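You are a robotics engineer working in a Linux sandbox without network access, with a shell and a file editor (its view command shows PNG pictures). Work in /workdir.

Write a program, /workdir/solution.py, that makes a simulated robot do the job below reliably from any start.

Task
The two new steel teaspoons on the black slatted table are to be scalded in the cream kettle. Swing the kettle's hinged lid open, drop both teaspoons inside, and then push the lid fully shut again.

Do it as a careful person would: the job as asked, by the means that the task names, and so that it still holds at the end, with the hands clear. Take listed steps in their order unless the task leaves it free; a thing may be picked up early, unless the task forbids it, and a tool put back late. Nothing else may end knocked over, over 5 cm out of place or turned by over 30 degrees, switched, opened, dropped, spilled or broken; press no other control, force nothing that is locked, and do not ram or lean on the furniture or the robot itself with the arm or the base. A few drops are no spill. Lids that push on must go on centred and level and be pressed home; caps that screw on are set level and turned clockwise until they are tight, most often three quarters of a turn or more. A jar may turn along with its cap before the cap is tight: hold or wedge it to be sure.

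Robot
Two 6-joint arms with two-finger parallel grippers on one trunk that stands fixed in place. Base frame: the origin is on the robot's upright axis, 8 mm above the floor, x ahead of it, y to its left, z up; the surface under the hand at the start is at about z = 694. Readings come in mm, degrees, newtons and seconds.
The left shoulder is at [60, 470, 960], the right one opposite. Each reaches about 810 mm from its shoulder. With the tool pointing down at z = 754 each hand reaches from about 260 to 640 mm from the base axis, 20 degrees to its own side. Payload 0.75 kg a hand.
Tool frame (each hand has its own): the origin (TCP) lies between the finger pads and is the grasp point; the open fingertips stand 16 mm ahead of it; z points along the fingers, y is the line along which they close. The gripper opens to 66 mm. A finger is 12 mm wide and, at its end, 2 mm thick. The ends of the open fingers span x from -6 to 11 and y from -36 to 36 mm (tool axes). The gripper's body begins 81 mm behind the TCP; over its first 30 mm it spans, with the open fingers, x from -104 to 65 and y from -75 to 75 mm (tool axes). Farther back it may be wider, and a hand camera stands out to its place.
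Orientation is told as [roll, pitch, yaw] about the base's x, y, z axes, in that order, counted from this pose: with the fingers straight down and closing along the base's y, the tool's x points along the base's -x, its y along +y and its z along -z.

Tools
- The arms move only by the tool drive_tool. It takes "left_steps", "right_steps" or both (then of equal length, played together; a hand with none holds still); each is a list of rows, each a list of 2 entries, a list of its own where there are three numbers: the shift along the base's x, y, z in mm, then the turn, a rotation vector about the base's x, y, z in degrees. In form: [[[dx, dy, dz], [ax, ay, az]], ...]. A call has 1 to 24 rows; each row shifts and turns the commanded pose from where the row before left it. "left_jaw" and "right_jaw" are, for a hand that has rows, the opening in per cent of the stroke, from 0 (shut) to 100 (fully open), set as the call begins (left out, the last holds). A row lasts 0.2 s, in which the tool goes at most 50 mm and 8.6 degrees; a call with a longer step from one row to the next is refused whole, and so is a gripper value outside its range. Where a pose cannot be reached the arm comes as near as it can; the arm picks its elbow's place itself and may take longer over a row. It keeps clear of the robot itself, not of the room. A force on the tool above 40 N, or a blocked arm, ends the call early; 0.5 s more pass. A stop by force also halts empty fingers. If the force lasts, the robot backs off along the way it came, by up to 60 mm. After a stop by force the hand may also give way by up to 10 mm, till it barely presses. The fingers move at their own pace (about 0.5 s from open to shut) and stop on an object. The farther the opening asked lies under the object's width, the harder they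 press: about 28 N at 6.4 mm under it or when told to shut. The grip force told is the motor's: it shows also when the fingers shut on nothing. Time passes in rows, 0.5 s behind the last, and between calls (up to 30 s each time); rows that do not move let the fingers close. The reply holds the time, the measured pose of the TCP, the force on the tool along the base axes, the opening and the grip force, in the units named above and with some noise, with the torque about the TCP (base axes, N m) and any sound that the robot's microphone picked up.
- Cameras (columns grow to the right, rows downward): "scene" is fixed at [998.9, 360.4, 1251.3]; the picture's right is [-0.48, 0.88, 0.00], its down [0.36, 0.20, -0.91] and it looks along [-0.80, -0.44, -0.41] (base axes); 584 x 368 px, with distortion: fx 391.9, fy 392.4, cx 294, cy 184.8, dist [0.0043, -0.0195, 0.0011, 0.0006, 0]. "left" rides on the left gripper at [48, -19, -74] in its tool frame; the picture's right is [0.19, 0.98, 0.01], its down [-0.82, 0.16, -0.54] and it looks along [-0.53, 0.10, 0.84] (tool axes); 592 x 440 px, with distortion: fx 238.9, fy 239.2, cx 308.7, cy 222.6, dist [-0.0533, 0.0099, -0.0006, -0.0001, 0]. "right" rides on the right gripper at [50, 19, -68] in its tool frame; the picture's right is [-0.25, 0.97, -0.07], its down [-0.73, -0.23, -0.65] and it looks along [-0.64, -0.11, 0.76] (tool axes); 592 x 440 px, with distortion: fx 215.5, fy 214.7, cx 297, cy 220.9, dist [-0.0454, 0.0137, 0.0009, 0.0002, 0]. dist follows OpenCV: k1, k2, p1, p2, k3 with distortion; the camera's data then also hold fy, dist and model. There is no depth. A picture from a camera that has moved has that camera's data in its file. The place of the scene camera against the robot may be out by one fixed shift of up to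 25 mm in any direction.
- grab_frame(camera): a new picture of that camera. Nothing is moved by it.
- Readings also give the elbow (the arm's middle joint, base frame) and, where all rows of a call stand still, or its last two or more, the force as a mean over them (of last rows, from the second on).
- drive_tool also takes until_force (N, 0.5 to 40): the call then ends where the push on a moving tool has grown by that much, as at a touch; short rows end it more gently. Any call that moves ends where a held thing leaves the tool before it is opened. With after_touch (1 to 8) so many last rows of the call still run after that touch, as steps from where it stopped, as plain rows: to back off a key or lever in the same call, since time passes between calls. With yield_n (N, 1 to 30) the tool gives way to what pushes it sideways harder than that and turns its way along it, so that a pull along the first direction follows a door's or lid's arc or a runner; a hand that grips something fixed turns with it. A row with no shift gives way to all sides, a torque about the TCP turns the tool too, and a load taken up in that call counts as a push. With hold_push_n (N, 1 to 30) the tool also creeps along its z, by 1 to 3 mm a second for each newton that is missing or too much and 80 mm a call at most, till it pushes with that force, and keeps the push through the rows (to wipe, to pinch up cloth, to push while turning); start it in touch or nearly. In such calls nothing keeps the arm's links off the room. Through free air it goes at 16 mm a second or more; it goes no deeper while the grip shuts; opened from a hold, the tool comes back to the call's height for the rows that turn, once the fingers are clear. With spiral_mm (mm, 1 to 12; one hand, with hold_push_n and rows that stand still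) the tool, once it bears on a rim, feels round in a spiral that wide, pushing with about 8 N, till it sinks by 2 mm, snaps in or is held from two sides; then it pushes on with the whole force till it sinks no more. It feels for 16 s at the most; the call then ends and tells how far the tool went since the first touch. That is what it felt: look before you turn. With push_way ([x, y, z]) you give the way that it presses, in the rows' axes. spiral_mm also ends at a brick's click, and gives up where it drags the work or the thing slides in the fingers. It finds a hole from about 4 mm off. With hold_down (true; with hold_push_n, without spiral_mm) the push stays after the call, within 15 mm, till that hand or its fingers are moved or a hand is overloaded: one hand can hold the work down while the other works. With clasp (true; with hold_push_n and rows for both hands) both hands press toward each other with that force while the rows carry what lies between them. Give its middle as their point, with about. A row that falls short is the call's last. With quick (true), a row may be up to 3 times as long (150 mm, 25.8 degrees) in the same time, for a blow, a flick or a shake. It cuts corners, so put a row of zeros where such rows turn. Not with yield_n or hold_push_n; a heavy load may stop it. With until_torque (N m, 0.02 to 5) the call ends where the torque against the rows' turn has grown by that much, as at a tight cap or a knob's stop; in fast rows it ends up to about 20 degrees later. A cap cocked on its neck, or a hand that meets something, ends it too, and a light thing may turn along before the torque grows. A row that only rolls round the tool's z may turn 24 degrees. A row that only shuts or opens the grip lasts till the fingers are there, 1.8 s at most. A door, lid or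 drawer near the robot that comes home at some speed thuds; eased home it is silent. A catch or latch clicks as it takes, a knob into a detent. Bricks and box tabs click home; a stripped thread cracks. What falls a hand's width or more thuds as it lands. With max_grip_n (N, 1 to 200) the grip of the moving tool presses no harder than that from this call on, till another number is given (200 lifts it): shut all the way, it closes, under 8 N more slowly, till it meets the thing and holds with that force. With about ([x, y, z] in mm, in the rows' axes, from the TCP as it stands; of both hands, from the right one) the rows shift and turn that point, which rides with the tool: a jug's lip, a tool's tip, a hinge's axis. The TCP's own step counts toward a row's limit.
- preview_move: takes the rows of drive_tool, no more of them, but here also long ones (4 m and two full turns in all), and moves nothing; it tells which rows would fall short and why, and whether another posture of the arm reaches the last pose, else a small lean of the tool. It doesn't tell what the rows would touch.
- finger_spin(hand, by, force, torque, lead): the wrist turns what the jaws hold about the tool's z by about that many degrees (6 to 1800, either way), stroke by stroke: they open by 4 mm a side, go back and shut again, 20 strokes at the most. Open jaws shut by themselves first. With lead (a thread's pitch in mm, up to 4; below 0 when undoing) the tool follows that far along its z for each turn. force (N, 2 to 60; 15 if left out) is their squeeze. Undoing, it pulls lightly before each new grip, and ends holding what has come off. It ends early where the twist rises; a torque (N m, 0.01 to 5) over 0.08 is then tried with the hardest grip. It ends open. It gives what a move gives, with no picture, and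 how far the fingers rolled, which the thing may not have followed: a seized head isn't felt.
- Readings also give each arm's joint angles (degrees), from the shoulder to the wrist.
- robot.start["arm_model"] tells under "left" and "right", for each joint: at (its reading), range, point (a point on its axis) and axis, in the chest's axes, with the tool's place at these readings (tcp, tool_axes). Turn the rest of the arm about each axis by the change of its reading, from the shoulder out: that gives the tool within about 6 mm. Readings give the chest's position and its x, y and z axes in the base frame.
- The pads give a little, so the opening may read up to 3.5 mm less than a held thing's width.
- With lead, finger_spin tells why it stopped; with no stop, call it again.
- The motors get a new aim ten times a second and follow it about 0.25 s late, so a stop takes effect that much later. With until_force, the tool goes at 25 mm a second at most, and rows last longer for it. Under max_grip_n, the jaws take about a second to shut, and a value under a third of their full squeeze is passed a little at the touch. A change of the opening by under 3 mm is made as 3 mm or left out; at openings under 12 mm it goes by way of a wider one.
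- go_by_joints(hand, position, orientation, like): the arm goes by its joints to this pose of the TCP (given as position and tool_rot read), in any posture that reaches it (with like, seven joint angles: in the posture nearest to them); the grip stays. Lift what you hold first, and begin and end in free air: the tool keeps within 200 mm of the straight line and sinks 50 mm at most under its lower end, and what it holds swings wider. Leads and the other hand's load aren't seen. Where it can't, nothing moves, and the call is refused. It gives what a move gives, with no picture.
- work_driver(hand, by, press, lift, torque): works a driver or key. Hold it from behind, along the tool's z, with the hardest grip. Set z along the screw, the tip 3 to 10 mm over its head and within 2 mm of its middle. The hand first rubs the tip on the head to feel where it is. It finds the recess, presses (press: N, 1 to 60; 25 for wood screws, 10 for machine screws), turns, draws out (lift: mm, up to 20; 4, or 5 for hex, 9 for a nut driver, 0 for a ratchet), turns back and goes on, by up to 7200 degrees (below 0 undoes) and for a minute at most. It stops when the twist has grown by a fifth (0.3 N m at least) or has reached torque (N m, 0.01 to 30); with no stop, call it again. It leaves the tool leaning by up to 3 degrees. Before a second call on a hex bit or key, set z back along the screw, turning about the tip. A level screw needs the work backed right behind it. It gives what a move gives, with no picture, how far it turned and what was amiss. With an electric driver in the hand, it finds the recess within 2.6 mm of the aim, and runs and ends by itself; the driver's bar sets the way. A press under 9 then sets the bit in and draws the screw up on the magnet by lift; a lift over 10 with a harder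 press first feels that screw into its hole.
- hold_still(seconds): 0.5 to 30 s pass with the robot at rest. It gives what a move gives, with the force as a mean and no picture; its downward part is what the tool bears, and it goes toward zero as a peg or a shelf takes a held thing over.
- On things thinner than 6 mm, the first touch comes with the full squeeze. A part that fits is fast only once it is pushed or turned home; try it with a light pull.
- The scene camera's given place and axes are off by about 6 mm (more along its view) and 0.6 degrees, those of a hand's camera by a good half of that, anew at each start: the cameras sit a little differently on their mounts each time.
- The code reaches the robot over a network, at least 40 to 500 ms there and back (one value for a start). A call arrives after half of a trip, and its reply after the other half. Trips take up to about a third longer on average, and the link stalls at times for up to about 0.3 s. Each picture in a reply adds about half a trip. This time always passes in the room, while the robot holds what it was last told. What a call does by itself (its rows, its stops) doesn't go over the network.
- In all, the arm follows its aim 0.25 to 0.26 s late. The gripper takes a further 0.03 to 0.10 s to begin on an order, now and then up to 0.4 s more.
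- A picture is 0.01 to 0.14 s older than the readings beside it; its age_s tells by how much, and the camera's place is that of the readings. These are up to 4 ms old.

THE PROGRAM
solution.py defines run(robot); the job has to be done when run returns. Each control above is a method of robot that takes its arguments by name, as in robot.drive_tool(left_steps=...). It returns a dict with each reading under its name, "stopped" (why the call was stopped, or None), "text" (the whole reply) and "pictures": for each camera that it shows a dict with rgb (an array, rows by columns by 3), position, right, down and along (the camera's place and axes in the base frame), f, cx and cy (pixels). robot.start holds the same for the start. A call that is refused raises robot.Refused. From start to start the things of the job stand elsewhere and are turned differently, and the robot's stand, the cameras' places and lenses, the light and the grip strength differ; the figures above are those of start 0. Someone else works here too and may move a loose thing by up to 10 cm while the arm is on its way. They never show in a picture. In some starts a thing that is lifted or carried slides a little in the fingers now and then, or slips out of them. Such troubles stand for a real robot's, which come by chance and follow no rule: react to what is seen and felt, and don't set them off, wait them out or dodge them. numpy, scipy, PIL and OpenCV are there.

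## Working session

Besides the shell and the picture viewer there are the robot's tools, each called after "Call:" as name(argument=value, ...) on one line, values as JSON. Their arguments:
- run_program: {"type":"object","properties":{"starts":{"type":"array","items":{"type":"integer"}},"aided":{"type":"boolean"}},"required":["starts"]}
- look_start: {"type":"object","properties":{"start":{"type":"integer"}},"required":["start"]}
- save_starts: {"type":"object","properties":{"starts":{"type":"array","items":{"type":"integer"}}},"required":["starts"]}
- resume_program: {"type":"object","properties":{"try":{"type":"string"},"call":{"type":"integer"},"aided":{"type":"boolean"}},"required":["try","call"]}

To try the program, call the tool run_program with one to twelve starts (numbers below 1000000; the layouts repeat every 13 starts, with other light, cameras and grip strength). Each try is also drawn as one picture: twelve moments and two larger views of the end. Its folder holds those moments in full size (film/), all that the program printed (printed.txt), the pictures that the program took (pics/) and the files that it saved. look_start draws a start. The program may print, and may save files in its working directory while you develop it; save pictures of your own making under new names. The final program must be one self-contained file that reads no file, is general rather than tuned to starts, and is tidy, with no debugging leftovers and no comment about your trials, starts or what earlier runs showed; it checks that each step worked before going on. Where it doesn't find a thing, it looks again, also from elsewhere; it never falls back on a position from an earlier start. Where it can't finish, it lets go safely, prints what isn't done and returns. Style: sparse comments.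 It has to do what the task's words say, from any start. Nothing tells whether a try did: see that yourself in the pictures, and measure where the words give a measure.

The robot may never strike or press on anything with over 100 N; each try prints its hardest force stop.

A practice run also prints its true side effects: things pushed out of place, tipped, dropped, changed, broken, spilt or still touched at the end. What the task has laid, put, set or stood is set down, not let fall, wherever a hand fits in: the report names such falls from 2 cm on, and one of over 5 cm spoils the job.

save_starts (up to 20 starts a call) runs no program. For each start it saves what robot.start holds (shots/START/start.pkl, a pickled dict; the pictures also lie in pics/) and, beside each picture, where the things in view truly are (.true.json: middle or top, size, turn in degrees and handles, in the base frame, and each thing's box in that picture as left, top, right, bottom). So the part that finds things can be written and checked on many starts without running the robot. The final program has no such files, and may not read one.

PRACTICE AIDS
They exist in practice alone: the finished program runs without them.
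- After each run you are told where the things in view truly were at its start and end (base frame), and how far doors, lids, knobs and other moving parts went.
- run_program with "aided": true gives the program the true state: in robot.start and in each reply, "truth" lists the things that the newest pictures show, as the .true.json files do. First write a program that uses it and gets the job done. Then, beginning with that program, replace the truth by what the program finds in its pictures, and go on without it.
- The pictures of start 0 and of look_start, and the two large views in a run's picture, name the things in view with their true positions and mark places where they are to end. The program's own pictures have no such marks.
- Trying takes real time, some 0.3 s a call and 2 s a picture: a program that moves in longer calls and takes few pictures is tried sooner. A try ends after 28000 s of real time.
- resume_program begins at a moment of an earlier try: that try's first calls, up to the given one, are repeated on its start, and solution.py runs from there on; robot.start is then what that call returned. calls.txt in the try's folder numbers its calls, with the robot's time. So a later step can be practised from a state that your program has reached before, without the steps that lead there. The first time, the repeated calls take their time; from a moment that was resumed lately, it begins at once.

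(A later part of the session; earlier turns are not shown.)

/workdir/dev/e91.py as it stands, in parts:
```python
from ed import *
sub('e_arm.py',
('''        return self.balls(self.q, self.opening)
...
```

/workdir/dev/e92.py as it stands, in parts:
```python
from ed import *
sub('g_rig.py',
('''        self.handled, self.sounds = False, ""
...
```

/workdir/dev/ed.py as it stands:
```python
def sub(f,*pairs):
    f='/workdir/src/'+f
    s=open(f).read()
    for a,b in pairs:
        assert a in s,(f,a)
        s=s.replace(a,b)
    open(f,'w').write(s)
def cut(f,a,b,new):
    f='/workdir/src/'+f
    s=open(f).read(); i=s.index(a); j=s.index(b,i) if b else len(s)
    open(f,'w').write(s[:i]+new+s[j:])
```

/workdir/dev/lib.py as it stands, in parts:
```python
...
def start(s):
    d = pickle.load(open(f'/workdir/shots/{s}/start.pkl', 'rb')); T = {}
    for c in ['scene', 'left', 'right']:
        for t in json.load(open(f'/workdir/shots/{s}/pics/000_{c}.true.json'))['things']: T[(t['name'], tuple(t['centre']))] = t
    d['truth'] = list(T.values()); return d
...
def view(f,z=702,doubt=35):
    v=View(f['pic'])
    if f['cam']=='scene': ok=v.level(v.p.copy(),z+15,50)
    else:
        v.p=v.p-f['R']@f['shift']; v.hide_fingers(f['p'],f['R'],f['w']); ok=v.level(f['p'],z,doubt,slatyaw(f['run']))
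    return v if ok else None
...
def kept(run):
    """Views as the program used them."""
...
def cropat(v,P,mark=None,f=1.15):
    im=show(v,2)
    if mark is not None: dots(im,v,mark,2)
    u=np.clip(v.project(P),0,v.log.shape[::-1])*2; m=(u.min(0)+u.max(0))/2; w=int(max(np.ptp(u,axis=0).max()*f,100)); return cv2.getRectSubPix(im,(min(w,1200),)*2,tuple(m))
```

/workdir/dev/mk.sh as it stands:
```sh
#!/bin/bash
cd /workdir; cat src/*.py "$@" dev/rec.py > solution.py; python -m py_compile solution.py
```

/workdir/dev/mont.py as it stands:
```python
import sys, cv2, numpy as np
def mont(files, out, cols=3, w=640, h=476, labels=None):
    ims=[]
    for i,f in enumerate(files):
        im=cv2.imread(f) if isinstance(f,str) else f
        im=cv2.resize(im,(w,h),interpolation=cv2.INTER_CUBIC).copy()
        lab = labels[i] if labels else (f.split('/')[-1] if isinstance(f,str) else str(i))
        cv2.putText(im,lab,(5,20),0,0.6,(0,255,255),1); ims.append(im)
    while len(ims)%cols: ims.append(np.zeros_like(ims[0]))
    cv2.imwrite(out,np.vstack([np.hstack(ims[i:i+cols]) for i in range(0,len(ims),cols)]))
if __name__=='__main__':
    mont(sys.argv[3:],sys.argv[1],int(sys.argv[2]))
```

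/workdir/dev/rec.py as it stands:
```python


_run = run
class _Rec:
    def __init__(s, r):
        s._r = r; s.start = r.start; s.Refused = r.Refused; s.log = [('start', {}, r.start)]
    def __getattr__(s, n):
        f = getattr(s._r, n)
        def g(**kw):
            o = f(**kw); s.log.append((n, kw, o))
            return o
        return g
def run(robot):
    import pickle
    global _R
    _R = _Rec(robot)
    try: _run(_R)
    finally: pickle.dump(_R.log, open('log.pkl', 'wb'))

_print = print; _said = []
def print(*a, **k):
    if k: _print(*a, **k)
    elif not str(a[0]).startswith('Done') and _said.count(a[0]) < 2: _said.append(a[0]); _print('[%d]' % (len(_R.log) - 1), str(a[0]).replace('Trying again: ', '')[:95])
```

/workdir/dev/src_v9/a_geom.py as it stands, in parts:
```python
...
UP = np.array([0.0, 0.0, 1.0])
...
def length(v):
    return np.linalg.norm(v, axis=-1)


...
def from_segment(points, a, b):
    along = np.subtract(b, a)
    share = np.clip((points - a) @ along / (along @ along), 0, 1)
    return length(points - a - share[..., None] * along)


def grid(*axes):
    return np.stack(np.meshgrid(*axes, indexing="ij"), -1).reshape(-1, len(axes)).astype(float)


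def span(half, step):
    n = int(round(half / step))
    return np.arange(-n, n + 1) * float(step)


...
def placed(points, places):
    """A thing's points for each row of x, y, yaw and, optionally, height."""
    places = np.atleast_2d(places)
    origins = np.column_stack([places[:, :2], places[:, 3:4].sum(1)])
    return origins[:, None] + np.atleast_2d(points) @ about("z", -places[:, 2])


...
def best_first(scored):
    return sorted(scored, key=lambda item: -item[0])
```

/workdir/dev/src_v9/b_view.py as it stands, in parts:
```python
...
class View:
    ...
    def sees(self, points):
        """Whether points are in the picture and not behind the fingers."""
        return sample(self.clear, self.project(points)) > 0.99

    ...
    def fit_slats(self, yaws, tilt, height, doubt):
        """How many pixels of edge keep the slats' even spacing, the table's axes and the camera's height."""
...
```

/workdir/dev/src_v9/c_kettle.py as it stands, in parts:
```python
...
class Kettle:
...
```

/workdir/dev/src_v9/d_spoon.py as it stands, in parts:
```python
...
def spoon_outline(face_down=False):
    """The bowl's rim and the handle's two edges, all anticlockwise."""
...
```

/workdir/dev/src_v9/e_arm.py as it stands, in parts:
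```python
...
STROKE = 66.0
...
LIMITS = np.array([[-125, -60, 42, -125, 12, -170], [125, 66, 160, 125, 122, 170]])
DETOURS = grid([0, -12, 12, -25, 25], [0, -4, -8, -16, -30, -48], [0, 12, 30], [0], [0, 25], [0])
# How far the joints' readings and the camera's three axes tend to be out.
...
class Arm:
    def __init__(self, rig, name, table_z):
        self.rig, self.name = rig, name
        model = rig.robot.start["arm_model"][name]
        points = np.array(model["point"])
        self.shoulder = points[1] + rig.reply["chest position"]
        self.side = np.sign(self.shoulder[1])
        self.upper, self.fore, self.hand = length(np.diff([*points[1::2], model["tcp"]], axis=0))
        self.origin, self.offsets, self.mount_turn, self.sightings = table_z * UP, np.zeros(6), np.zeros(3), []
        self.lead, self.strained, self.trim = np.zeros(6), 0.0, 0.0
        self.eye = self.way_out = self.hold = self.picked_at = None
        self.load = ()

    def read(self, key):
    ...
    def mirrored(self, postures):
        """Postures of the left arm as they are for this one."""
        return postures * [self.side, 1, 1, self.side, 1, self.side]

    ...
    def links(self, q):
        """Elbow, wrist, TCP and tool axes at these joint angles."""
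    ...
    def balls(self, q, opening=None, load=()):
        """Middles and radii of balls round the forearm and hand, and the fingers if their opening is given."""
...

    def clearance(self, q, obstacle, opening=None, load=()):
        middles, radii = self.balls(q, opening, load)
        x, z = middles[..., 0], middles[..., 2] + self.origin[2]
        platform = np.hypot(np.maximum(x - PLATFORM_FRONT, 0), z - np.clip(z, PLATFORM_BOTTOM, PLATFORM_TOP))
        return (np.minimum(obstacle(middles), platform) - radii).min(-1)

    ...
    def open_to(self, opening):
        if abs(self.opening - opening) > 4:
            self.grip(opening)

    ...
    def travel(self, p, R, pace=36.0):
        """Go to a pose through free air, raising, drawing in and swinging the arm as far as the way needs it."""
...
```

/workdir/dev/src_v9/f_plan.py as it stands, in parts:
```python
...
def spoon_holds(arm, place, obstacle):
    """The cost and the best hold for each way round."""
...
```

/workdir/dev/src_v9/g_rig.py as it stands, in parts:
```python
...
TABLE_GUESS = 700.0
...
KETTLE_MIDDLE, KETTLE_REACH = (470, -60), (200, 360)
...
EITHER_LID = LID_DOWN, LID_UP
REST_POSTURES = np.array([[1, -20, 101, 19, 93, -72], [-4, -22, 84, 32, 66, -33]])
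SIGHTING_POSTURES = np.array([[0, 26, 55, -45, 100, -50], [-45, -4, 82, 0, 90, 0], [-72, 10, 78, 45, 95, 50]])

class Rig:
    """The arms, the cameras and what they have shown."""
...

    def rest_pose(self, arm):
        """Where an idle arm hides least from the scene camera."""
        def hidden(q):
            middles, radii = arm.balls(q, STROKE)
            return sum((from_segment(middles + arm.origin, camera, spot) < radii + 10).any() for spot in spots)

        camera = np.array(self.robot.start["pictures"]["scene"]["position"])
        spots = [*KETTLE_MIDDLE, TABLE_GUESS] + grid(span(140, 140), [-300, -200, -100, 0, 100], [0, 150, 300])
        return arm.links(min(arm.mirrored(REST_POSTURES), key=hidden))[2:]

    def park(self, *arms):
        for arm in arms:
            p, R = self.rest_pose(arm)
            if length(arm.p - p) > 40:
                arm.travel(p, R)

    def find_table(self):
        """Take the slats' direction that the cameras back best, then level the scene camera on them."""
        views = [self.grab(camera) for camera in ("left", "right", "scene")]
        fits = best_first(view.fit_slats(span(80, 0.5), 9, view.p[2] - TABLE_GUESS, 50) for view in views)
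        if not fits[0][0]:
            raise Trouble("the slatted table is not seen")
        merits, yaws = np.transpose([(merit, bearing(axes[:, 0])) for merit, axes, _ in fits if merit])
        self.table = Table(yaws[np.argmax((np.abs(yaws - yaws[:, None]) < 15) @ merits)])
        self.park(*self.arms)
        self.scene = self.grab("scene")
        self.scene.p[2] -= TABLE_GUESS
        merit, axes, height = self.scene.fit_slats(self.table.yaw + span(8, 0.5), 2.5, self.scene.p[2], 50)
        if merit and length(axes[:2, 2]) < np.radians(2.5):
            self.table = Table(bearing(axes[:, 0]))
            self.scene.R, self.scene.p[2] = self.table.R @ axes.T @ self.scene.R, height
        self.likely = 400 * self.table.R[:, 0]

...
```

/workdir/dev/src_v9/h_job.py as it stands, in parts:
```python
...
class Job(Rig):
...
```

Call:
run_program(starts=[312,313,314,315,316,317,318,319,320,321,322,323], aided=false)

```text
start 312: the program ran to its end; ended at 579 s after 218 calls; force stops 0; side effects: none; picture: runs/047_start312/film.png
truly, at the start (base frame, mm): kettle lid middle [456.0, -113.0, 908.0], turned to -0.0 degrees (shut 0.0, open 82.0); teaspoon middle [457.0, 121.0, 716.0], turned 3.0 degrees; kettle middle [441.0, -90.0, 807.0], turned 123.0 degrees; teaspoon middle [328.0, 269.0, 716.0], turned 35.0 degrees; paper cup middle [473.0, -597.0, 765.0], turned -87.0 degrees
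truly, at the end (base frame, mm): kettle lid middle [455.0, -114.0, 908.0], turned to -0.0 degrees (shut 0.0, open 82.0); kettle middle [440.0, -90.0, 807.0], turned 123.0 degrees; paper cup middle [473.0, -597.0, 765.0], turned -87.0 degrees
truly, parts that move: kettle lid turns from 0 (shut) to 82 (open) degrees: -0 at the start, -0 to 82 on the way, -0 at the end; kettle switch turns from 0 (shut) to 14 (open) degrees: -0 at the start, -0 to -0 on the way, 0 at the end
Done: check the cameras.
Done: find the kettle.
Done: find the teaspoons.
Done: open the lid.
Done: drop both teaspoons in.
Done: push the lid shut.
Done: leave things in their places.

start 313: the program ran to its end; ended at 582 s after 236 calls; force stops 0; side effects: none; picture: runs/047_start313/film.png
truly, at the start (base frame, mm): kettle lid middle [367.0, -168.0, 909.0], turned to -0.0 degrees (shut 0.0, open 82.0); teaspoon middle [359.0, 71.0, 717.0], turned -68.0 degrees; kettle middle [391.0, -154.0, 808.0], turned 32.0 degrees; teaspoon middle [365.0, 280.0, 717.0], turned -1.0 degrees; kettle switch middle [462.0, -223.0, 732.0], turned to -0.0 degrees (shut 0.0, open 14.0)
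truly, at the end (base frame, mm): kettle lid middle [365.0, -160.0, 909.0], turned to -0.0 degrees (shut 0.0, open 82.0); kettle middle [389.0, -146.0, 808.0], turned 31.0 degrees; paper cup middle [494.0, -580.0, 767.0], turned -51.0 degrees
truly, parts that move: kettle lid turns from 0 (shut) to 82 (open) degrees: -0 at the start, -0 to 82 on the way, -0 at the end; kettle switch turns from 0 (shut) to 14 (open) degrees: -0 at the start, -0 to -0 on the way, 0 at the end
Done: check the cameras.
Done: find the kettle.
Done: find the teaspoons.
Done: open the lid.
Done: drop both teaspoons in.
Done: push the lid shut.
Done: leave things in their places.

start 314: the program ran to its end; ended at 566 s after 242 calls; force stops 0; side effects: none; picture: runs/047_start314/film.png
truly, at the start (base frame, mm): kettle lid middle [501.0, -285.0, 895.0], turned to -0.0 degrees (shut 0.0, open 82.0); teaspoon middle [417.0, -25.0, 703.0], turned 49.0 degrees; kettle middle [509.0, -258.0, 794.0], turned 75.0 degrees; teaspoon middle [414.0, 162.0, 703.0], turned -50.0 degrees
truly, at the end (base frame, mm): kettle lid middle [496.0, -283.0, 895.0], turned to -0.0 degrees (shut 0.0, open 82.0); teaspoon middle [499.0, -286.0, 722.0], turned -80.0 degrees; kettle middle [504.0, -256.0, 794.0], turned 74.0 degrees; teaspoon middle [490.0, -282.0, 717.0], turned 35.0 degrees; paper cup middle [408.0, -734.0, 752.0], turned -71.0 degrees
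truly, parts that move: kettle lid turns from 0 (shut) to 82 (open) degrees: -0 at the start, -0 to 82 on the way, -0 at the end; kettle switch turns from 0 (shut) to 14 (open) degrees: -0 at the start, -0 to -0 on the way, 0 at the end
Done: check the cameras.
Done: find the kettle.
Done: find the teaspoons.
Done: open the lid.
Done: drop both teaspoons in.
Done: push the lid shut.
Done: leave things in their places.

start 315: the program ran to its end; ended at 440 s after 173 calls; force stops 0; side effects: none; picture: runs/047_start315/film.png
truly, at the start (base frame, mm): kettle lid middle [485.0, -35.0, 897.0], turned to -0.0 degrees (shut 0.0, open 82.0); teaspoon middle [382.0, 187.0, 705.0], turned -56.0 degrees; kettle middle [478.0, -62.0, 796.0], turned -104.0 degrees; teaspoon middle [306.0, 234.0, 705.0], turned -86.0 degrees; paper cup middle [571.0, -572.0, 755.0], turned -92.0 degrees; kettle switch middle [378.0, -62.0, 720.0], turned to -0.0 degrees (shut 0.0, open 14.0)
truly, at the end (base frame, mm): kettle lid middle [488.0, -37.0, 897.0], turned to -0.0 degrees (shut 0.0, open 82.0); teaspoon middle [495.0, -23.0, 724.0], turned 142.0 degrees; kettle middle [482.0, -64.0, 796.0], turned -101.0 degrees; teaspoon middle [498.0, -35.0, 720.0], turned 84.0 degrees
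truly, parts that move: kettle lid turns from 0 (shut) to 82 (open) degrees: -0 at the start, -0 to 82 on the way, -0 at the end; kettle switch turns from 0 (shut) to 14 (open) degrees: -0 at the start, -0 to -0 on the way, 0 at the end
Done: check the cameras.
Done: find the kettle.
Done: find the teaspoons.
Done: open the lid.
Done: drop both teaspoons in.
Done: push the lid shut.
Done: leave things in their places.

start 316: the program ran to its end; ended at 656 s after 271 calls; force stops 0; side effects: none; picture: runs/047_start316/film.png
truly, at the start (base frame, mm): kettle lid middle [496.0, -257.0, 899.0], turned to -0.0 degrees (shut 0.0, open 82.0); teaspoon middle [365.0, 91.0, 707.0], turned -18.0 degrees; kettle middle [493.0, -229.0, 798.0], turned 97.0 degrees; teaspoon middle [452.0, 241.0, 707.0], turned 119.0 degrees
truly, at the end (base frame, mm): kettle lid middle [490.0, -258.0, 899.0], turned to -0.0 degrees (shut 0.0, open 82.0); kettle middle [487.0, -230.0, 798.0], turned 97.0 degrees; teaspoon middle [484.0, -255.0, 722.0], turned -140.0 degrees; paper cup middle [391.0, -663.0, 756.0], turned -108.0 degrees
truly, parts that move: kettle lid turns from 0 (shut) to 82 (open) degrees: -0 at the start, -0 to 82 on the way, -0 at the end; kettle switch turns from 0 (shut) to 14 (open) degrees: -0 at the start, -0 to -0 on the way, 0 at the end
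Done: check the cameras.
Done: find the kettle.
Done: find the teaspoons.
Done: open the lid.
Done: drop both teaspoons in.
Trying again: the kettle has moved
Done: push the lid shut.
Done: leave things in their places.

start 317: the program ran to its end; ended at 426 s after 174 calls; force stops 0; side effects: none; picture: runs/047_start317/film.png
truly, at the start (base frame, mm): kettle lid middle [488.0, -12.0, 892.0], turned to -0.0 degrees (shut 0.0, open 82.0); teaspoon middle [318.0, 114.0, 700.0], turned -79.0 degrees; kettle middle [488.0, -40.0, 791.0], turned -90.0 degrees; teaspoon middle [382.0, 246.0, 700.0], turned -74.0 degrees; paper cup middle [488.0, -570.0, 749.0], turned -87.0 degrees
truly, at the end (base frame, mm): kettle lid middle [487.0, -2.0, 892.0], turned to -0.0 degrees (shut 0.0, open 82.0); teaspoon middle [486.0, -7.0, 752.0], turned 91.0 degrees; kettle middle [487.0, -30.0, 791.0], turned -88.0 degrees; teaspoon middle [505.0, 7.0, 716.0], turned 108.0 degrees; paper cup middle [488.0, -570.0, 749.0], turned -87.0 degrees
truly, parts that move: kettle lid turns from 0 (shut) to 82 (open) degrees: -0 at the start, -0 to 82 on the way, -0 at the end; kettle switch turns from 0 (shut) to 14 (open) degrees: -0 at the start, -0 to -0 on the way, 0 at the end
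Done: check the cameras.
Done: find the kettle.
Done: find the teaspoons.
Done: open the lid.
Done: drop both teaspoons in.
Done: push the lid shut.
Done: leave things in their places.

start 318: the program ran to its end; ended at 470 s after 187 calls; force stops 0; side effects: none; picture: runs/047_start318/film.png
truly, at the start (base frame, mm): kettle lid middle [437.0, -203.0, 899.0], turned to -0.0 degrees (shut 0.0, open 82.0); teaspoon middle [435.0, -49.0, 708.0], turned -26.0 degrees; kettle middle [465.0, -210.0, 799.0], turned -14.0 degrees; teaspoon middle [437.0, 118.0, 708.0], turned -42.0 degrees; kettle switch middle [465.0, -310.0, 723.0], turned to -0.0 degrees (shut 0.0, open 14.0)
truly, at the end (base frame, mm): kettle lid middle [439.0, -201.0, 899.0], turned to -0.0 degrees (shut 0.0, open 82.0); kettle middle [466.0, -208.0, 799.0], turned -13.0 degrees; teaspoon middle [422.0, -203.0, 722.0], turned -76.0 degrees; paper cup middle [446.0, -738.0, 757.0], turned -118.0 degrees
truly, parts that move: kettle lid turns from 0 (shut) to 82 (open) degrees: -0 at the start, -0 to 82 on the way, -0 at the end; kettle switch turns from 0 (shut) to 14 (open) degrees: -0 at the start, -0 to -0 on the way, 0 at the end
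Done: check the cameras.
Done: find the kettle.
Done: find the teaspoons.
Done: open the lid.
Done: drop both teaspoons in.
Done: push the lid shut.
Done: leave things in their places.

start 319: the program ran to its end; ended at 758 s after 249 calls; force stops 0; side effects: none; picture: runs/047_start319/film.png
truly, at the start (base frame, mm): kettle lid middle [401.0, -64.0, 910.0], turned to -0.0 degrees (shut 0.0, open 82.0); teaspoon middle [297.0, 100.0, 719.0], turned -11.0 degrees; kettle middle [375.0, -54.0, 809.0], turned 160.0 degrees; teaspoon middle [419.0, 200.0, 719.0], turned -106.0 degrees; kettle switch middle [385.0, 45.0, 733.0], turned to -0.0 degrees (shut 0.0, open 14.0)
truly, at the end (base frame, mm): kettle lid middle [354.0, -48.0, 968.0], turned to 82.0 degrees (shut 0.0, open 82.0); teaspoon middle [241.0, 160.0, 714.0], turned 19.0 degrees; kettle middle [374.0, -55.0, 809.0], turned 161.0 degrees; paper cup middle [379.0, -671.0, 768.0], turned -67.0 degrees
truly, parts that move: kettle lid turns from 0 (shut) to 82 (open) degrees: -0 at the start, -0 to 82 on the way, 82 at the end; kettle switch turns from 0 (shut) to 14 (open) degrees: -0 at the start, -0 to -0 on the way, 0 at the end
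Done: check the cameras.
Done: find the kettle.
Done: find the teaspoons.
Done: open the lid.
Trying again: stopped in row 5 (left hand): the held thing left the tool
Trying again: a teaspoon lies out of reach
Trying again: the fingers missed the teaspoon
Trying again: a teaspoon lies out of reach
Trying again: a teaspoon lies out of reach
Trying again: a teaspoon lies out of reach
Trying again: a teaspoon lies out of reach
Giving up: a teaspoon lies out of reach. Not done: drop both teaspoons in, push the lid shut.
Done: leave things in their places.

start 320: the program ran to its end; ended at 760 s after 327 calls; force stops 0; side effects: none; picture: runs/047_start320/film.png
truly, at the start (base frame, mm): kettle lid middle [544.0, -94.0, 893.0], turned to -0.0 degrees (shut 0.0, open 82.0); teaspoon middle [391.0, 62.0, 701.0], turned -35.0 degrees; kettle middle [530.0, -118.0, 792.0], turned -118.0 degrees; teaspoon middle [431.0, 274.0, 701.0], turned 73.0 degrees; paper cup middle [490.0, -551.0, 750.0], turned -88.0 degrees
truly, at the end (base frame, mm): kettle lid middle [572.0, -47.0, 893.0], turned to -0.0 degrees (shut 0.0, open 82.0); kettle middle [560.0, -72.0, 792.0], turned -116.0 degrees; paper cup middle [490.0, -551.0, 750.0], turned -88.0 degrees
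truly, parts that move: kettle lid turns from 0 (shut) to 82 (open) degrees: -0 at the start, -0 to 82 on the way, -0 at the end; kettle switch turns from 0 (shut) to 14 (open) degrees: -0 at the start, -0 to -0 on the way, 0 at the end
Done: check the cameras.
Done: find the kettle.
Done: find the teaspoons.
Trying again: the kettle has moved
Trying again: the lid did not stay open
Done: open the lid.
Trying again: stopped in row 6 (left hand): the held thing left the tool
Done: drop both teaspoons in.
Done: push the lid shut.
Done: leave things in their places.

start 321: the program ran to its end; ended at 478 s after 199 calls; force stops 0; side effects: none; picture: runs/047_start321/film.png
truly, at the start (base frame, mm): kettle lid middle [354.0, -170.0, 894.0], turned to -0.0 degrees (shut 0.0, open 82.0); teaspoon middle [399.0, 3.0, 703.0], turned 18.0 degrees; kettle middle [380.0, -179.0, 794.0], turned -18.0 degrees; teaspoon middle [376.0, 108.0, 703.0], turned -37.0 degrees; kettle switch middle [374.0, -278.0, 718.0], turned to -0.0 degrees (shut 0.0, open 14.0)
truly, at the end (base frame, mm): kettle lid middle [361.0, -170.0, 894.0], turned to -0.0 degrees (shut 0.0, open 82.0); teaspoon middle [359.0, -173.0, 719.0], turned 174.0 degrees; kettle middle [387.0, -180.0, 794.0], turned -20.0 degrees; teaspoon middle [367.0, -162.0, 717.0], turned 128.0 degrees; paper cup middle [408.0, -679.0, 752.0], turned -45.0 degrees
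truly, parts that move: kettle lid turns from 0 (shut) to 82 (open) degrees: -0 at the start, -0 to 81.8 on the way, -0 at the end; kettle switch turns from 0 (shut) to 14 (open) degrees: -0 at the start, -0 to -0 on the way, 0 at the end
Done: check the cameras.
Done: find the kettle.
Done: find the teaspoons.
Done: open the lid.
Done: drop both teaspoons in.
Done: push the lid shut.
Done: leave things in their places.

start 322: the program ran to its end; ended at 628 s after 235 calls; force stops 0; side effects: none; picture: runs/047_start322/film.png
truly, at the start (base frame, mm): kettle lid middle [450.0, -201.0, 909.0], turned to -0.0 degrees (shut 0.0, open 82.0); teaspoon middle [370.0, 98.0, 717.0], turned 104.0 degrees; kettle middle [454.0, -174.0, 808.0], turned 82.0 degrees; teaspoon middle [421.0, 276.0, 717.0], turned -101.0 degrees; kettle switch middle [553.0, -163.0, 732.0], turned to -0.0 degrees (shut 0.0, open 14.0)
truly, at the end (base frame, mm): kettle lid middle [447.0, -203.0, 909.0], turned to -0.0 degrees (shut 0.0, open 82.0); teaspoon middle [432.0, -203.0, 732.0], turned 67.0 degrees; kettle middle [452.0, -176.0, 808.0], turned 81.0 degrees; paper cup middle [471.0, -645.0, 767.0], turned -94.0 degrees
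truly, parts that move: kettle lid turns from 0 (shut) to 82 (open) degrees: -0 at the start, -0 to 82 on the way, -0 at the end; kettle switch turns from 0 (shut) to 14 (open) degrees: -0 at the start, -0 to -0 on the way, 0 at the end
Done: check the cameras.
Done: find the kettle.
Done: find the teaspoons.
Done: open the lid.
Done: drop both teaspoons in.
Done: push the lid shut.
Done: leave things in their places.

start 323: the program ran to its end; ended at 924 s after 346 calls; force stops 1, the hardest at 40 N; side effects: none; picture: runs/047_start323/film.png
truly, at the start (base frame, mm): kettle lid middle [418.0, -245.0, 910.0], turned to -0.0 degrees (shut 0.0, open 82.0); teaspoon middle [388.0, 4.0, 718.0], turned 156.0 degrees; kettle middle [390.0, -247.0, 809.0], turned -176.0 degrees; teaspoon middle [508.0, 23.0, 718.0], turned -98.0 degrees; kettle switch middle [360.0, -152.0, 733.0], turned to -0.0 degrees (shut 0.0, open 14.0)
truly, at the end (base frame, mm): kettle lid middle [409.0, -243.0, 910.0], turned to -0.0 degrees (shut 0.0, open 82.0); kettle middle [381.0, -246.0, 809.0], turned -173.0 degrees; paper cup middle [465.0, -685.0, 767.0], turned -73.0 degrees
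truly, parts that move: kettle lid turns from 0 (shut) to 82 (open) degrees: -0 at the start, -0 to 82 on the way, -0 at the end; kettle switch turns from 0 (shut) to 14 (open) degrees: -0 at the start, -0 to -0 on the way, 0 at the end
Done: check the cameras.
Done: find the kettle.
Done: find the teaspoons.
Trying again: stopped in row 3 (left hand): the force on the tool passed its limit at 40 N (the readings are from after the stop)
Done: open the lid.
Trying again: stopped in row 3 (right hand): the held thing left the tool
Done: drop both teaspoons in.
Done: push the lid shut.
Done: leave things in their places.
```

View /workdir/runs/047_start319/film.png

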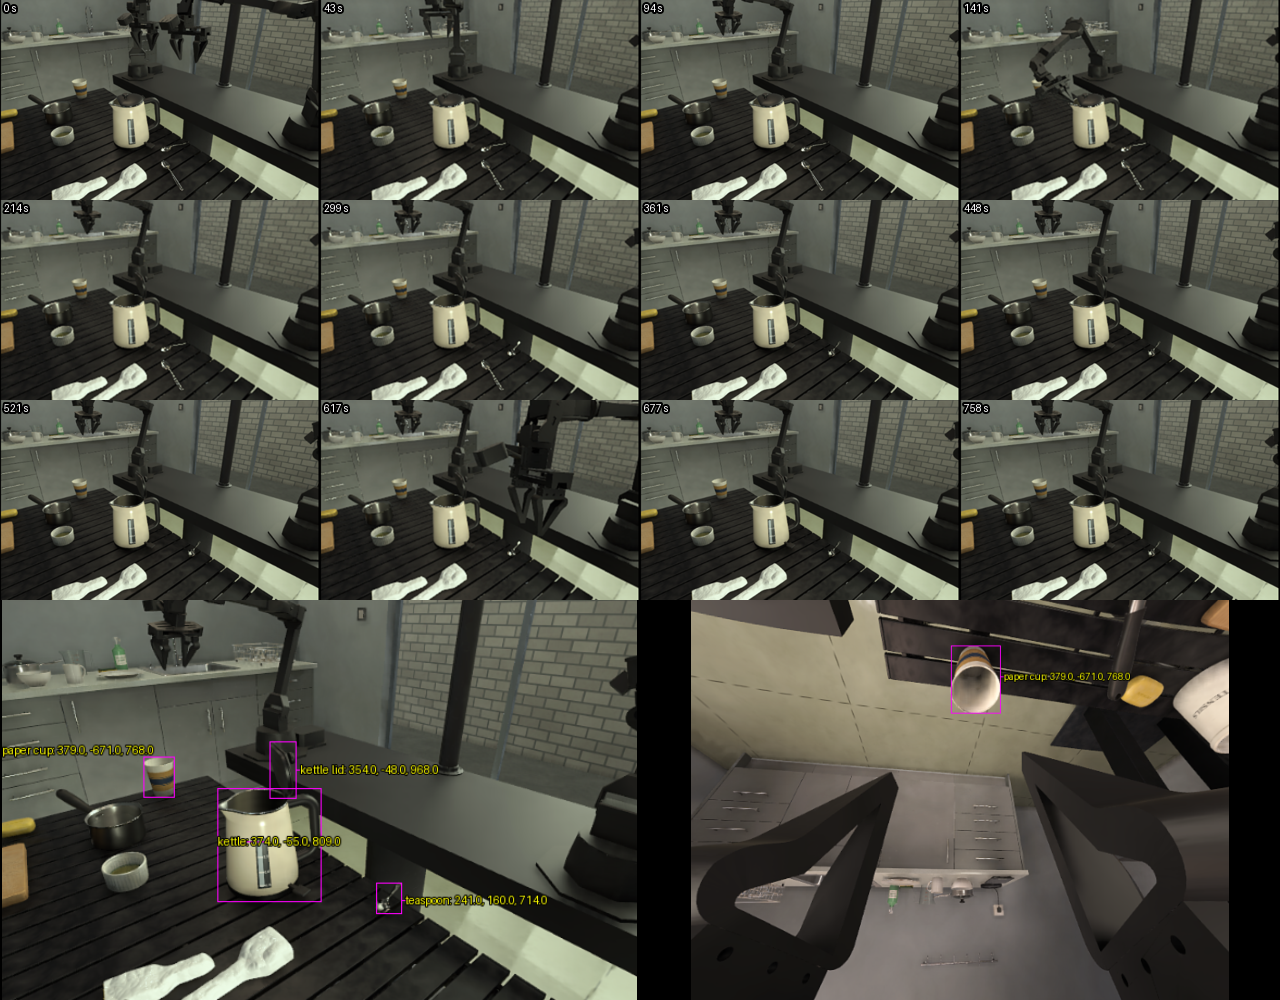

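```bash
cd /workdir/dev && cat > t88.py <<'E'
from lib import *
import lib
class Rb: pass
rb=Rb(); rb.start=start(0); rig=Rig(rb)
for a in rig.arms: a.origin=711*UP
K=Kettle(400,-64,161,82)
for g in (-15,0,12):
    lib.SPOON_GRIP=g
    print(g,[[(round(c,1),h) for c,h in spoon_holds(a,np.array([241,160,19.]),K.distance)] for a in rig.arms])
K=Kettle(900,-64,161,82)
for y in (-100,50,200,350):
  for x in (220,235,250,265,280):
    row=''
    for yaw in range(0,360,30):
        ok=[]
        for g in (-15,12,-42):
            lib.SPOON_GRIP=g
            ok.append(any(spoon_holds(a,np.array([x,y,yaw*1.]),K.distance) for a in rig.arms))
            if ok[-1]: break
        row+='#' if ok[0] else '+' if ok[-1] else '.'
    print(y,x,row)
E
time python t88.py; grep -h -o "front [0-9]*" ../runs/04[13]_*/trace.txt ../runs/039*/trace.txt | sort | uniq -c | awk '{printf "%s ",$3}'
```

```text
-15 [[(np.float64(1.4), array([  0.,   0., -30.,   5.])), (np.float64(1.9), array([180.,  10.,  35., -10.]))], []]
0 [[(np.float64(0.5), array([  0.,   0., -25.,   5.])), (np.float64(1.2), array([180.,  20.,  30., -10.]))], []]
12 [[(np.float64(0.3), array([  0.,   0., -20.,   5.])), (np.float64(0.8), array([180.,  10.,  30.,  -5.]))], []]
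-100 220 ++#########+
-100 235 ############
-100 250 ############
-100 265 ############
-100 280 ############
50 220 ++#########+
50 235 ############
50 250 ############
50 265 ############
50 280 ############
200 220 ++#########+
200 235 ############
200 250 ############
200 265 ############
200 280 ############
350 220 ++#########+
350 235 ############
350 250 ############
350 265 ############
350 280 ############
222 224 225 238 239 240 241 242 244 247 248 249 250 251 255 267 268 272 276 277 278 279 298 300 301 309 310 317 319 321 326 
real	0m18.437s
user	0m17.443s
sys	0m1.148s
```

```bash
cd /workdir/dev && ./mk.sh dev/dbg.py; tail -3 ../runs/047_start319/calls.txt
```

```text
247 748.0 s drive_tool
248 748.4 s grab_frame
249 758.3 s drive_tool
```

Call:
resume_program(try="047_start319", call=249, aided=true)

```text
start 319: the program crashed; ended at 760 s after 3 calls; force stops 0; side effects: none; picture: runs/048_start319/film.png
truly, at the start (base frame, mm): kettle lid middle [401.0, -64.0, 910.0], turned to -0.0 degrees (shut 0.0, open 82.0); teaspoon middle [297.0, 100.0, 719.0], turned -11.0 degrees; kettle middle [375.0, -54.0, 809.0], turned 160.0 degrees; teaspoon middle [419.0, 200.0, 719.0], turned -106.0 degrees; kettle switch middle [385.0, 45.0, 733.0], turned to -0.0 degrees (shut 0.0, open 14.0)
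truly, at the end (base frame, mm): kettle lid middle [354.0, -48.0, 968.0], turned to 82.0 degrees (shut 0.0, open 82.0); teaspoon middle [241.0, 160.0, 714.0], turned 19.0 degrees; kettle middle [374.0, -55.0, 809.0], turned 161.0 degrees; paper cup middle [379.0, -671.0, 768.0], turned -67.0 degrees
truly, parts that move: kettle lid turns from 0 (shut) to 82 (open) degrees: -0 at the start, -0 to 82 on the way, 82 at the end; kettle switch turns from 0 (shut) to 14 (open) degrees: -0 at the start, -0 to -0 on the way, 0 at the end
Traceback (most recent call last):
  File "solution.py", line 1744, in run
    try: _run(_R)
         ~~~~^^^^
  File "solution.py", line 1725, in run
    try: _run0(robot)
         ~~~~~^^^^^^^
  File "solution.py", line 1662, in run
    job.attempt(*steps[0][1:])
    ~~~~~~~~~~~^^^^^^^^^^^^^^^
  File "solution.py", line 1369, in attempt
    return step()
  File "solution.py", line 1686, in g
    r = f(*a, **k)
  File "solution.py", line 1174, in calibrate
    self.find_table()
    ~~~~~~~~~~~~~~~^^
  File "solution.py", line 1151, in find_table
    self.park(*self.arms)
    ~~~~~~~~~^^^^^^^^^^^^
  File "solution.py", line 1139, in park
    p, R = self.rest_pose(arm)
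           ~~~~~~~~~~~~~~^^^^^
  File "solution.py", line 1133, in rest_pose
    camera = np.array(self.robot.start["pictures"]["scene"]["position"])
                      ~~~~~~~~~~~~~~~~~~~~~~~~~~~~^^^^^^^^^
KeyError: 'scene'
```

```bash
cd /workdir/dev && cat > e93.py <<'E'
from ed import *
cut('g_rig.py','    def rest_pose(self, arm):','    def find_table(self):','''    def park(self, *arms):
        for arm in arms:
            p, R = arm.links(arm.rest)[2:]
            if length(arm.p - p) > 40:
                arm.travel(p, R)

''')
sub('g_rig.py',
('''REST_POSTURES = np.array([[1, -20, 101, 19, 93, -72], [-4, -22, 84, 32, 66, -33]])
''',''),
('''        fits = best_first(view.fit_slats(span(80''','''        kettle_space = [*KETTLE_MIDDLE, TABLE_GUESS] + grid(span(140, 140), np.arange(-300, 101, 100), [0, 150, 300])
        for arm in self.arms:
            arm.choose_rest(views[2].p, kettle_space)
        fits = best_first(view.fit_slats(span(80'''))
sub('e_arm.py',
('''DETOURS = ''','''REST_POSTURES = np.array([[1, -20, 101, 19, 93, -72], [-4, -22, 84, 32, 66, -33]])
DETOURS = '''),
('''        self.load = ()
''','''        self.load, self.rest = (), self.mirrored(REST_POSTURES[0])
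'''),
('''    def clearance(self, q, obstacle''','''    def choose_rest(self, camera, spots):
        """Take the idle posture that hides the fewest of these spots from a camera, all in the base frame."""
        def hidden(q):
            middles, radii = self.balls(q, STROKE)
            return sum((from_segment(middles + self.origin, camera, spot) < radii + 10).any() for spot in spots)

        self.rest = min(self.mirrored(REST_POSTURES), key=hidden)

    def clearance(self, q, obstacle'''))
E
python e93.py; python style.py
cat > res1.py <<'E'

_fe = Rig.find_eye
def _fe2(s, arm):
    arm.open_to(STROKE); _fe(s, arm)
Rig.find_eye = _fe2
_ji = Job.__init__
def _ji2(s, r):
    _ji(s, r); s.inside = 1
Job.__init__ = _ji2
E
./mk.sh dev/dbg.py dev/res1.py
```

```text
unused ['run']
```

Call:
resume_program(try="047_start319", call=249, aided=true)

```text
start 319: the program ran to its end; ended at 1598 s after 249 calls; force stops 0; side effects: none; picture: runs/049_start319/film.png
truly, at the start (base frame, mm): kettle lid middle [401.0, -64.0, 910.0], turned to -0.0 degrees (shut 0.0, open 82.0); teaspoon middle [297.0, 100.0, 719.0], turned -11.0 degrees; kettle middle [375.0, -54.0, 809.0], turned 160.0 degrees; teaspoon middle [419.0, 200.0, 719.0], turned -106.0 degrees; kettle switch middle [385.0, 45.0, 733.0], turned to -0.0 degrees (shut 0.0, open 14.0)
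truly, at the end (base frame, mm): kettle lid middle [354.0, -48.0, 968.0], turned to 82.0 degrees (shut 0.0, open 82.0); teaspoon middle [241.0, 160.0, 714.0], turned 19.0 degrees; kettle middle [374.0, -55.0, 809.0], turned 161.0 degrees; paper cup middle [379.0, -671.0, 768.0], turned -67.0 degrees
truly, parts that move: kettle lid turns from 0 (shut) to 82 (open) degrees: -0 at the start, -0 to 82 on the way, 82 at the end; kettle switch turns from 0 (shut) to 14 (open) degrees: -0 at the start, -0 to -0 on the way, 0 at the end
[81] a teaspoon is not found
[104] a teaspoon is not found
[169] the fingers missed the teaspoon
[223] the fingers missed the teaspoon
[244] Giving up: a teaspoon is not found. Not done: drop both teaspoons in, push the lid shut.
```

```bash
cd /workdir/dev && grep "spoons\|pick\|survey\|calibrate" ../runs/049_start319/trace.txt | sed 's/  */ /g; s/\[(\[.*//; s/\[ /[/g' | cut -c1-135 | sed -n '1,9p;36,48p'; cat > t89.py <<'E'
from lib import *
V=[v for v in kept('049_start319') if v.kind=='spoons']
P=placed(np.vstack(spoon_outline()),np.array([241,160,19.]))[0]
ims=[]
for v in V[:8]+V[-14:]:
    if v.sees(P[None]).mean()>.5:
        im=cv2.resize(cropat(v,P,f=1.5),(230,230)); cv2.putText(im,f'{v.i} {v.cam}',(2,14),0,.5,(0,255,255)); ims.append(im)
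ims=ims[:12]
while len(ims)%6: ims.append(0*ims[0])
cv2.imwrite('m1.png',np.vstack([np.hstack(ims[i:i+6]) for i in range(0,len(ims),6)]))
E
python t89.py
```

```text
[24] calibrate yaw -2.1 front 222 scene [800.2 548.4 535.1]
[36] spoons scene ((0.77 [226.8 165.9 17.2]) (0.57 [561.4 -529.3 79.5]) (0.37 [597.6 -354. 35.5]) (0.34 [395.4 183.8 -170.8])) 
[38] spoons left ((0.62 [533.6 -38.9 6.8]) (0.61 [532.3 15.8 5. ]) (0.61 [311.5 184.2 -179.2]) (0.55 [515.6 16.6 170.2])) 
[41] spoons right ((0.54 [485.8 -387.2 177.5]) (0.54 [487. -280.5 -177. ]) (0.49 [272.7 -330.4 -9.8]) (0.47 [485.4 -335.2 -177.8])) 
[44] spoons left ((0.65 [524.7 18.6 2. ]) (0.60 [485. 234.7 -178. ]) (0.60 [227.5 163.5 21.5]) (0.48 [559.3 73. 4.2])) 
[47] spoons right ((0.84 [704.9 282.6 -156.2]) (0.68 [683. 313. -162.]) (0.67 [706. 387.4 -155.5]) (0.61 [539.2 -329.5 3.2])) 
[50] spoons left ((0.72 [706.3 274.8 -165.5]) (0.68 [707.2 353.9 181.8]) (0.55 [542.4 300.7 5. ]) (0.54 [535.1 245.5 2. ])) 
[53] spoons right ((0.60 [487.8 -336.5 -177.5]) (0.56 [695. -215.7 161.5]) (0.54 [609.7 319.9 -1.2]) (0.48 [516.2 -281.9 -178.2])) 
[53] survey ([227.5 163.5 21.5] [524.7 18.6 2. ])
[131] spoons scene ((0.76 [226.8 165.9 17.2]) (0.56 [560.7 -529.6 79.5]) (0.49 [541.7 -484.5 236.2]) (0.37 [597.3 -353. 34.8])) 
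[133] spoons left ((0.65 [530.1 16. 5. ]) (0.65 [306.7 184.3 -179.5]) (0.58 [505.6 -40.4 174.5]) (0.58 [544. -40.5 3.2])) 
[136] spoons right ((0.97 [710.8 282.7 -157. ]) (0.77 [684.2 314.6 -160.2]) (0.56 [506.6 -275.9 -182.5]) (0.49 [704.3 290.4 9. ])) 
[139] spoons left ((0.75 [701.9 274.1 -166. ]) (0.65 [225.6 163.3 19.5]) (0.60 [679.3 285.6 178.2]) (0.56 [397.9 346.5 -175.5])) 
[139] survey ([225.6 163.3 19.5] [530.1 16. 5. ] [306.7 184.3 -179.5])
[141] spoons left ((0.62 [247. 226.2 -75. ]) (0.51 [163.6 263.7 94.5]) (0.48 [149.1 275.7 272.8]) (0.43 [174.2 187. -132. ])) 
[144] spoons left ((0.58 [505.4 68.6 176.5]) (0.49 [515.4 18.7 170.5]) (0.43 [649.8 77.6 -178.5]) (0.33 [594.7 17.4 170.8])) 
[146] spoons left ((0.61 [387.2 178.9 -175.2]) (0.56 [228.9 164.2 20. ]) (0.55 [485.8 178.9 -179.8]) (0.48 [279.8 182.5 -175.5])) 
[152] spoons scene ((0.76 [226.4 165.8 17.2]) (0.53 [560.9 -528.6 79.5]) (0.37 [597.6 -353. 35. ]) (0.35 [584.2 -463.8 84.2])) 
[154] spoons left ((0.65 [523.4 15.1 3.2]) (0.61 [528.6 -39.4 5.8]) (0.60 [307.7 184.4 -179.8]) (0.55 [484.3 66.5 -179.8])) 
[157] spoons right ((0.92 [708.4 280.4 -157.8]) (0.80 [682.3 311.1 -160.5]) (0.59 [702. 268.9 29. ]) (0.53 [509.5 -328.7 172.2])) 
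[160] spoons left ((0.77 [700.8 274.6 -165. ]) (0.66 [226.7 163.8 19.8]) (0.63 [676. 305.7 -162.2]) (0.57 [495. 234.4 -177.2])) 
[160] survey ([226.7 163.8 19.8] [523.4 15.1 3.2])
```

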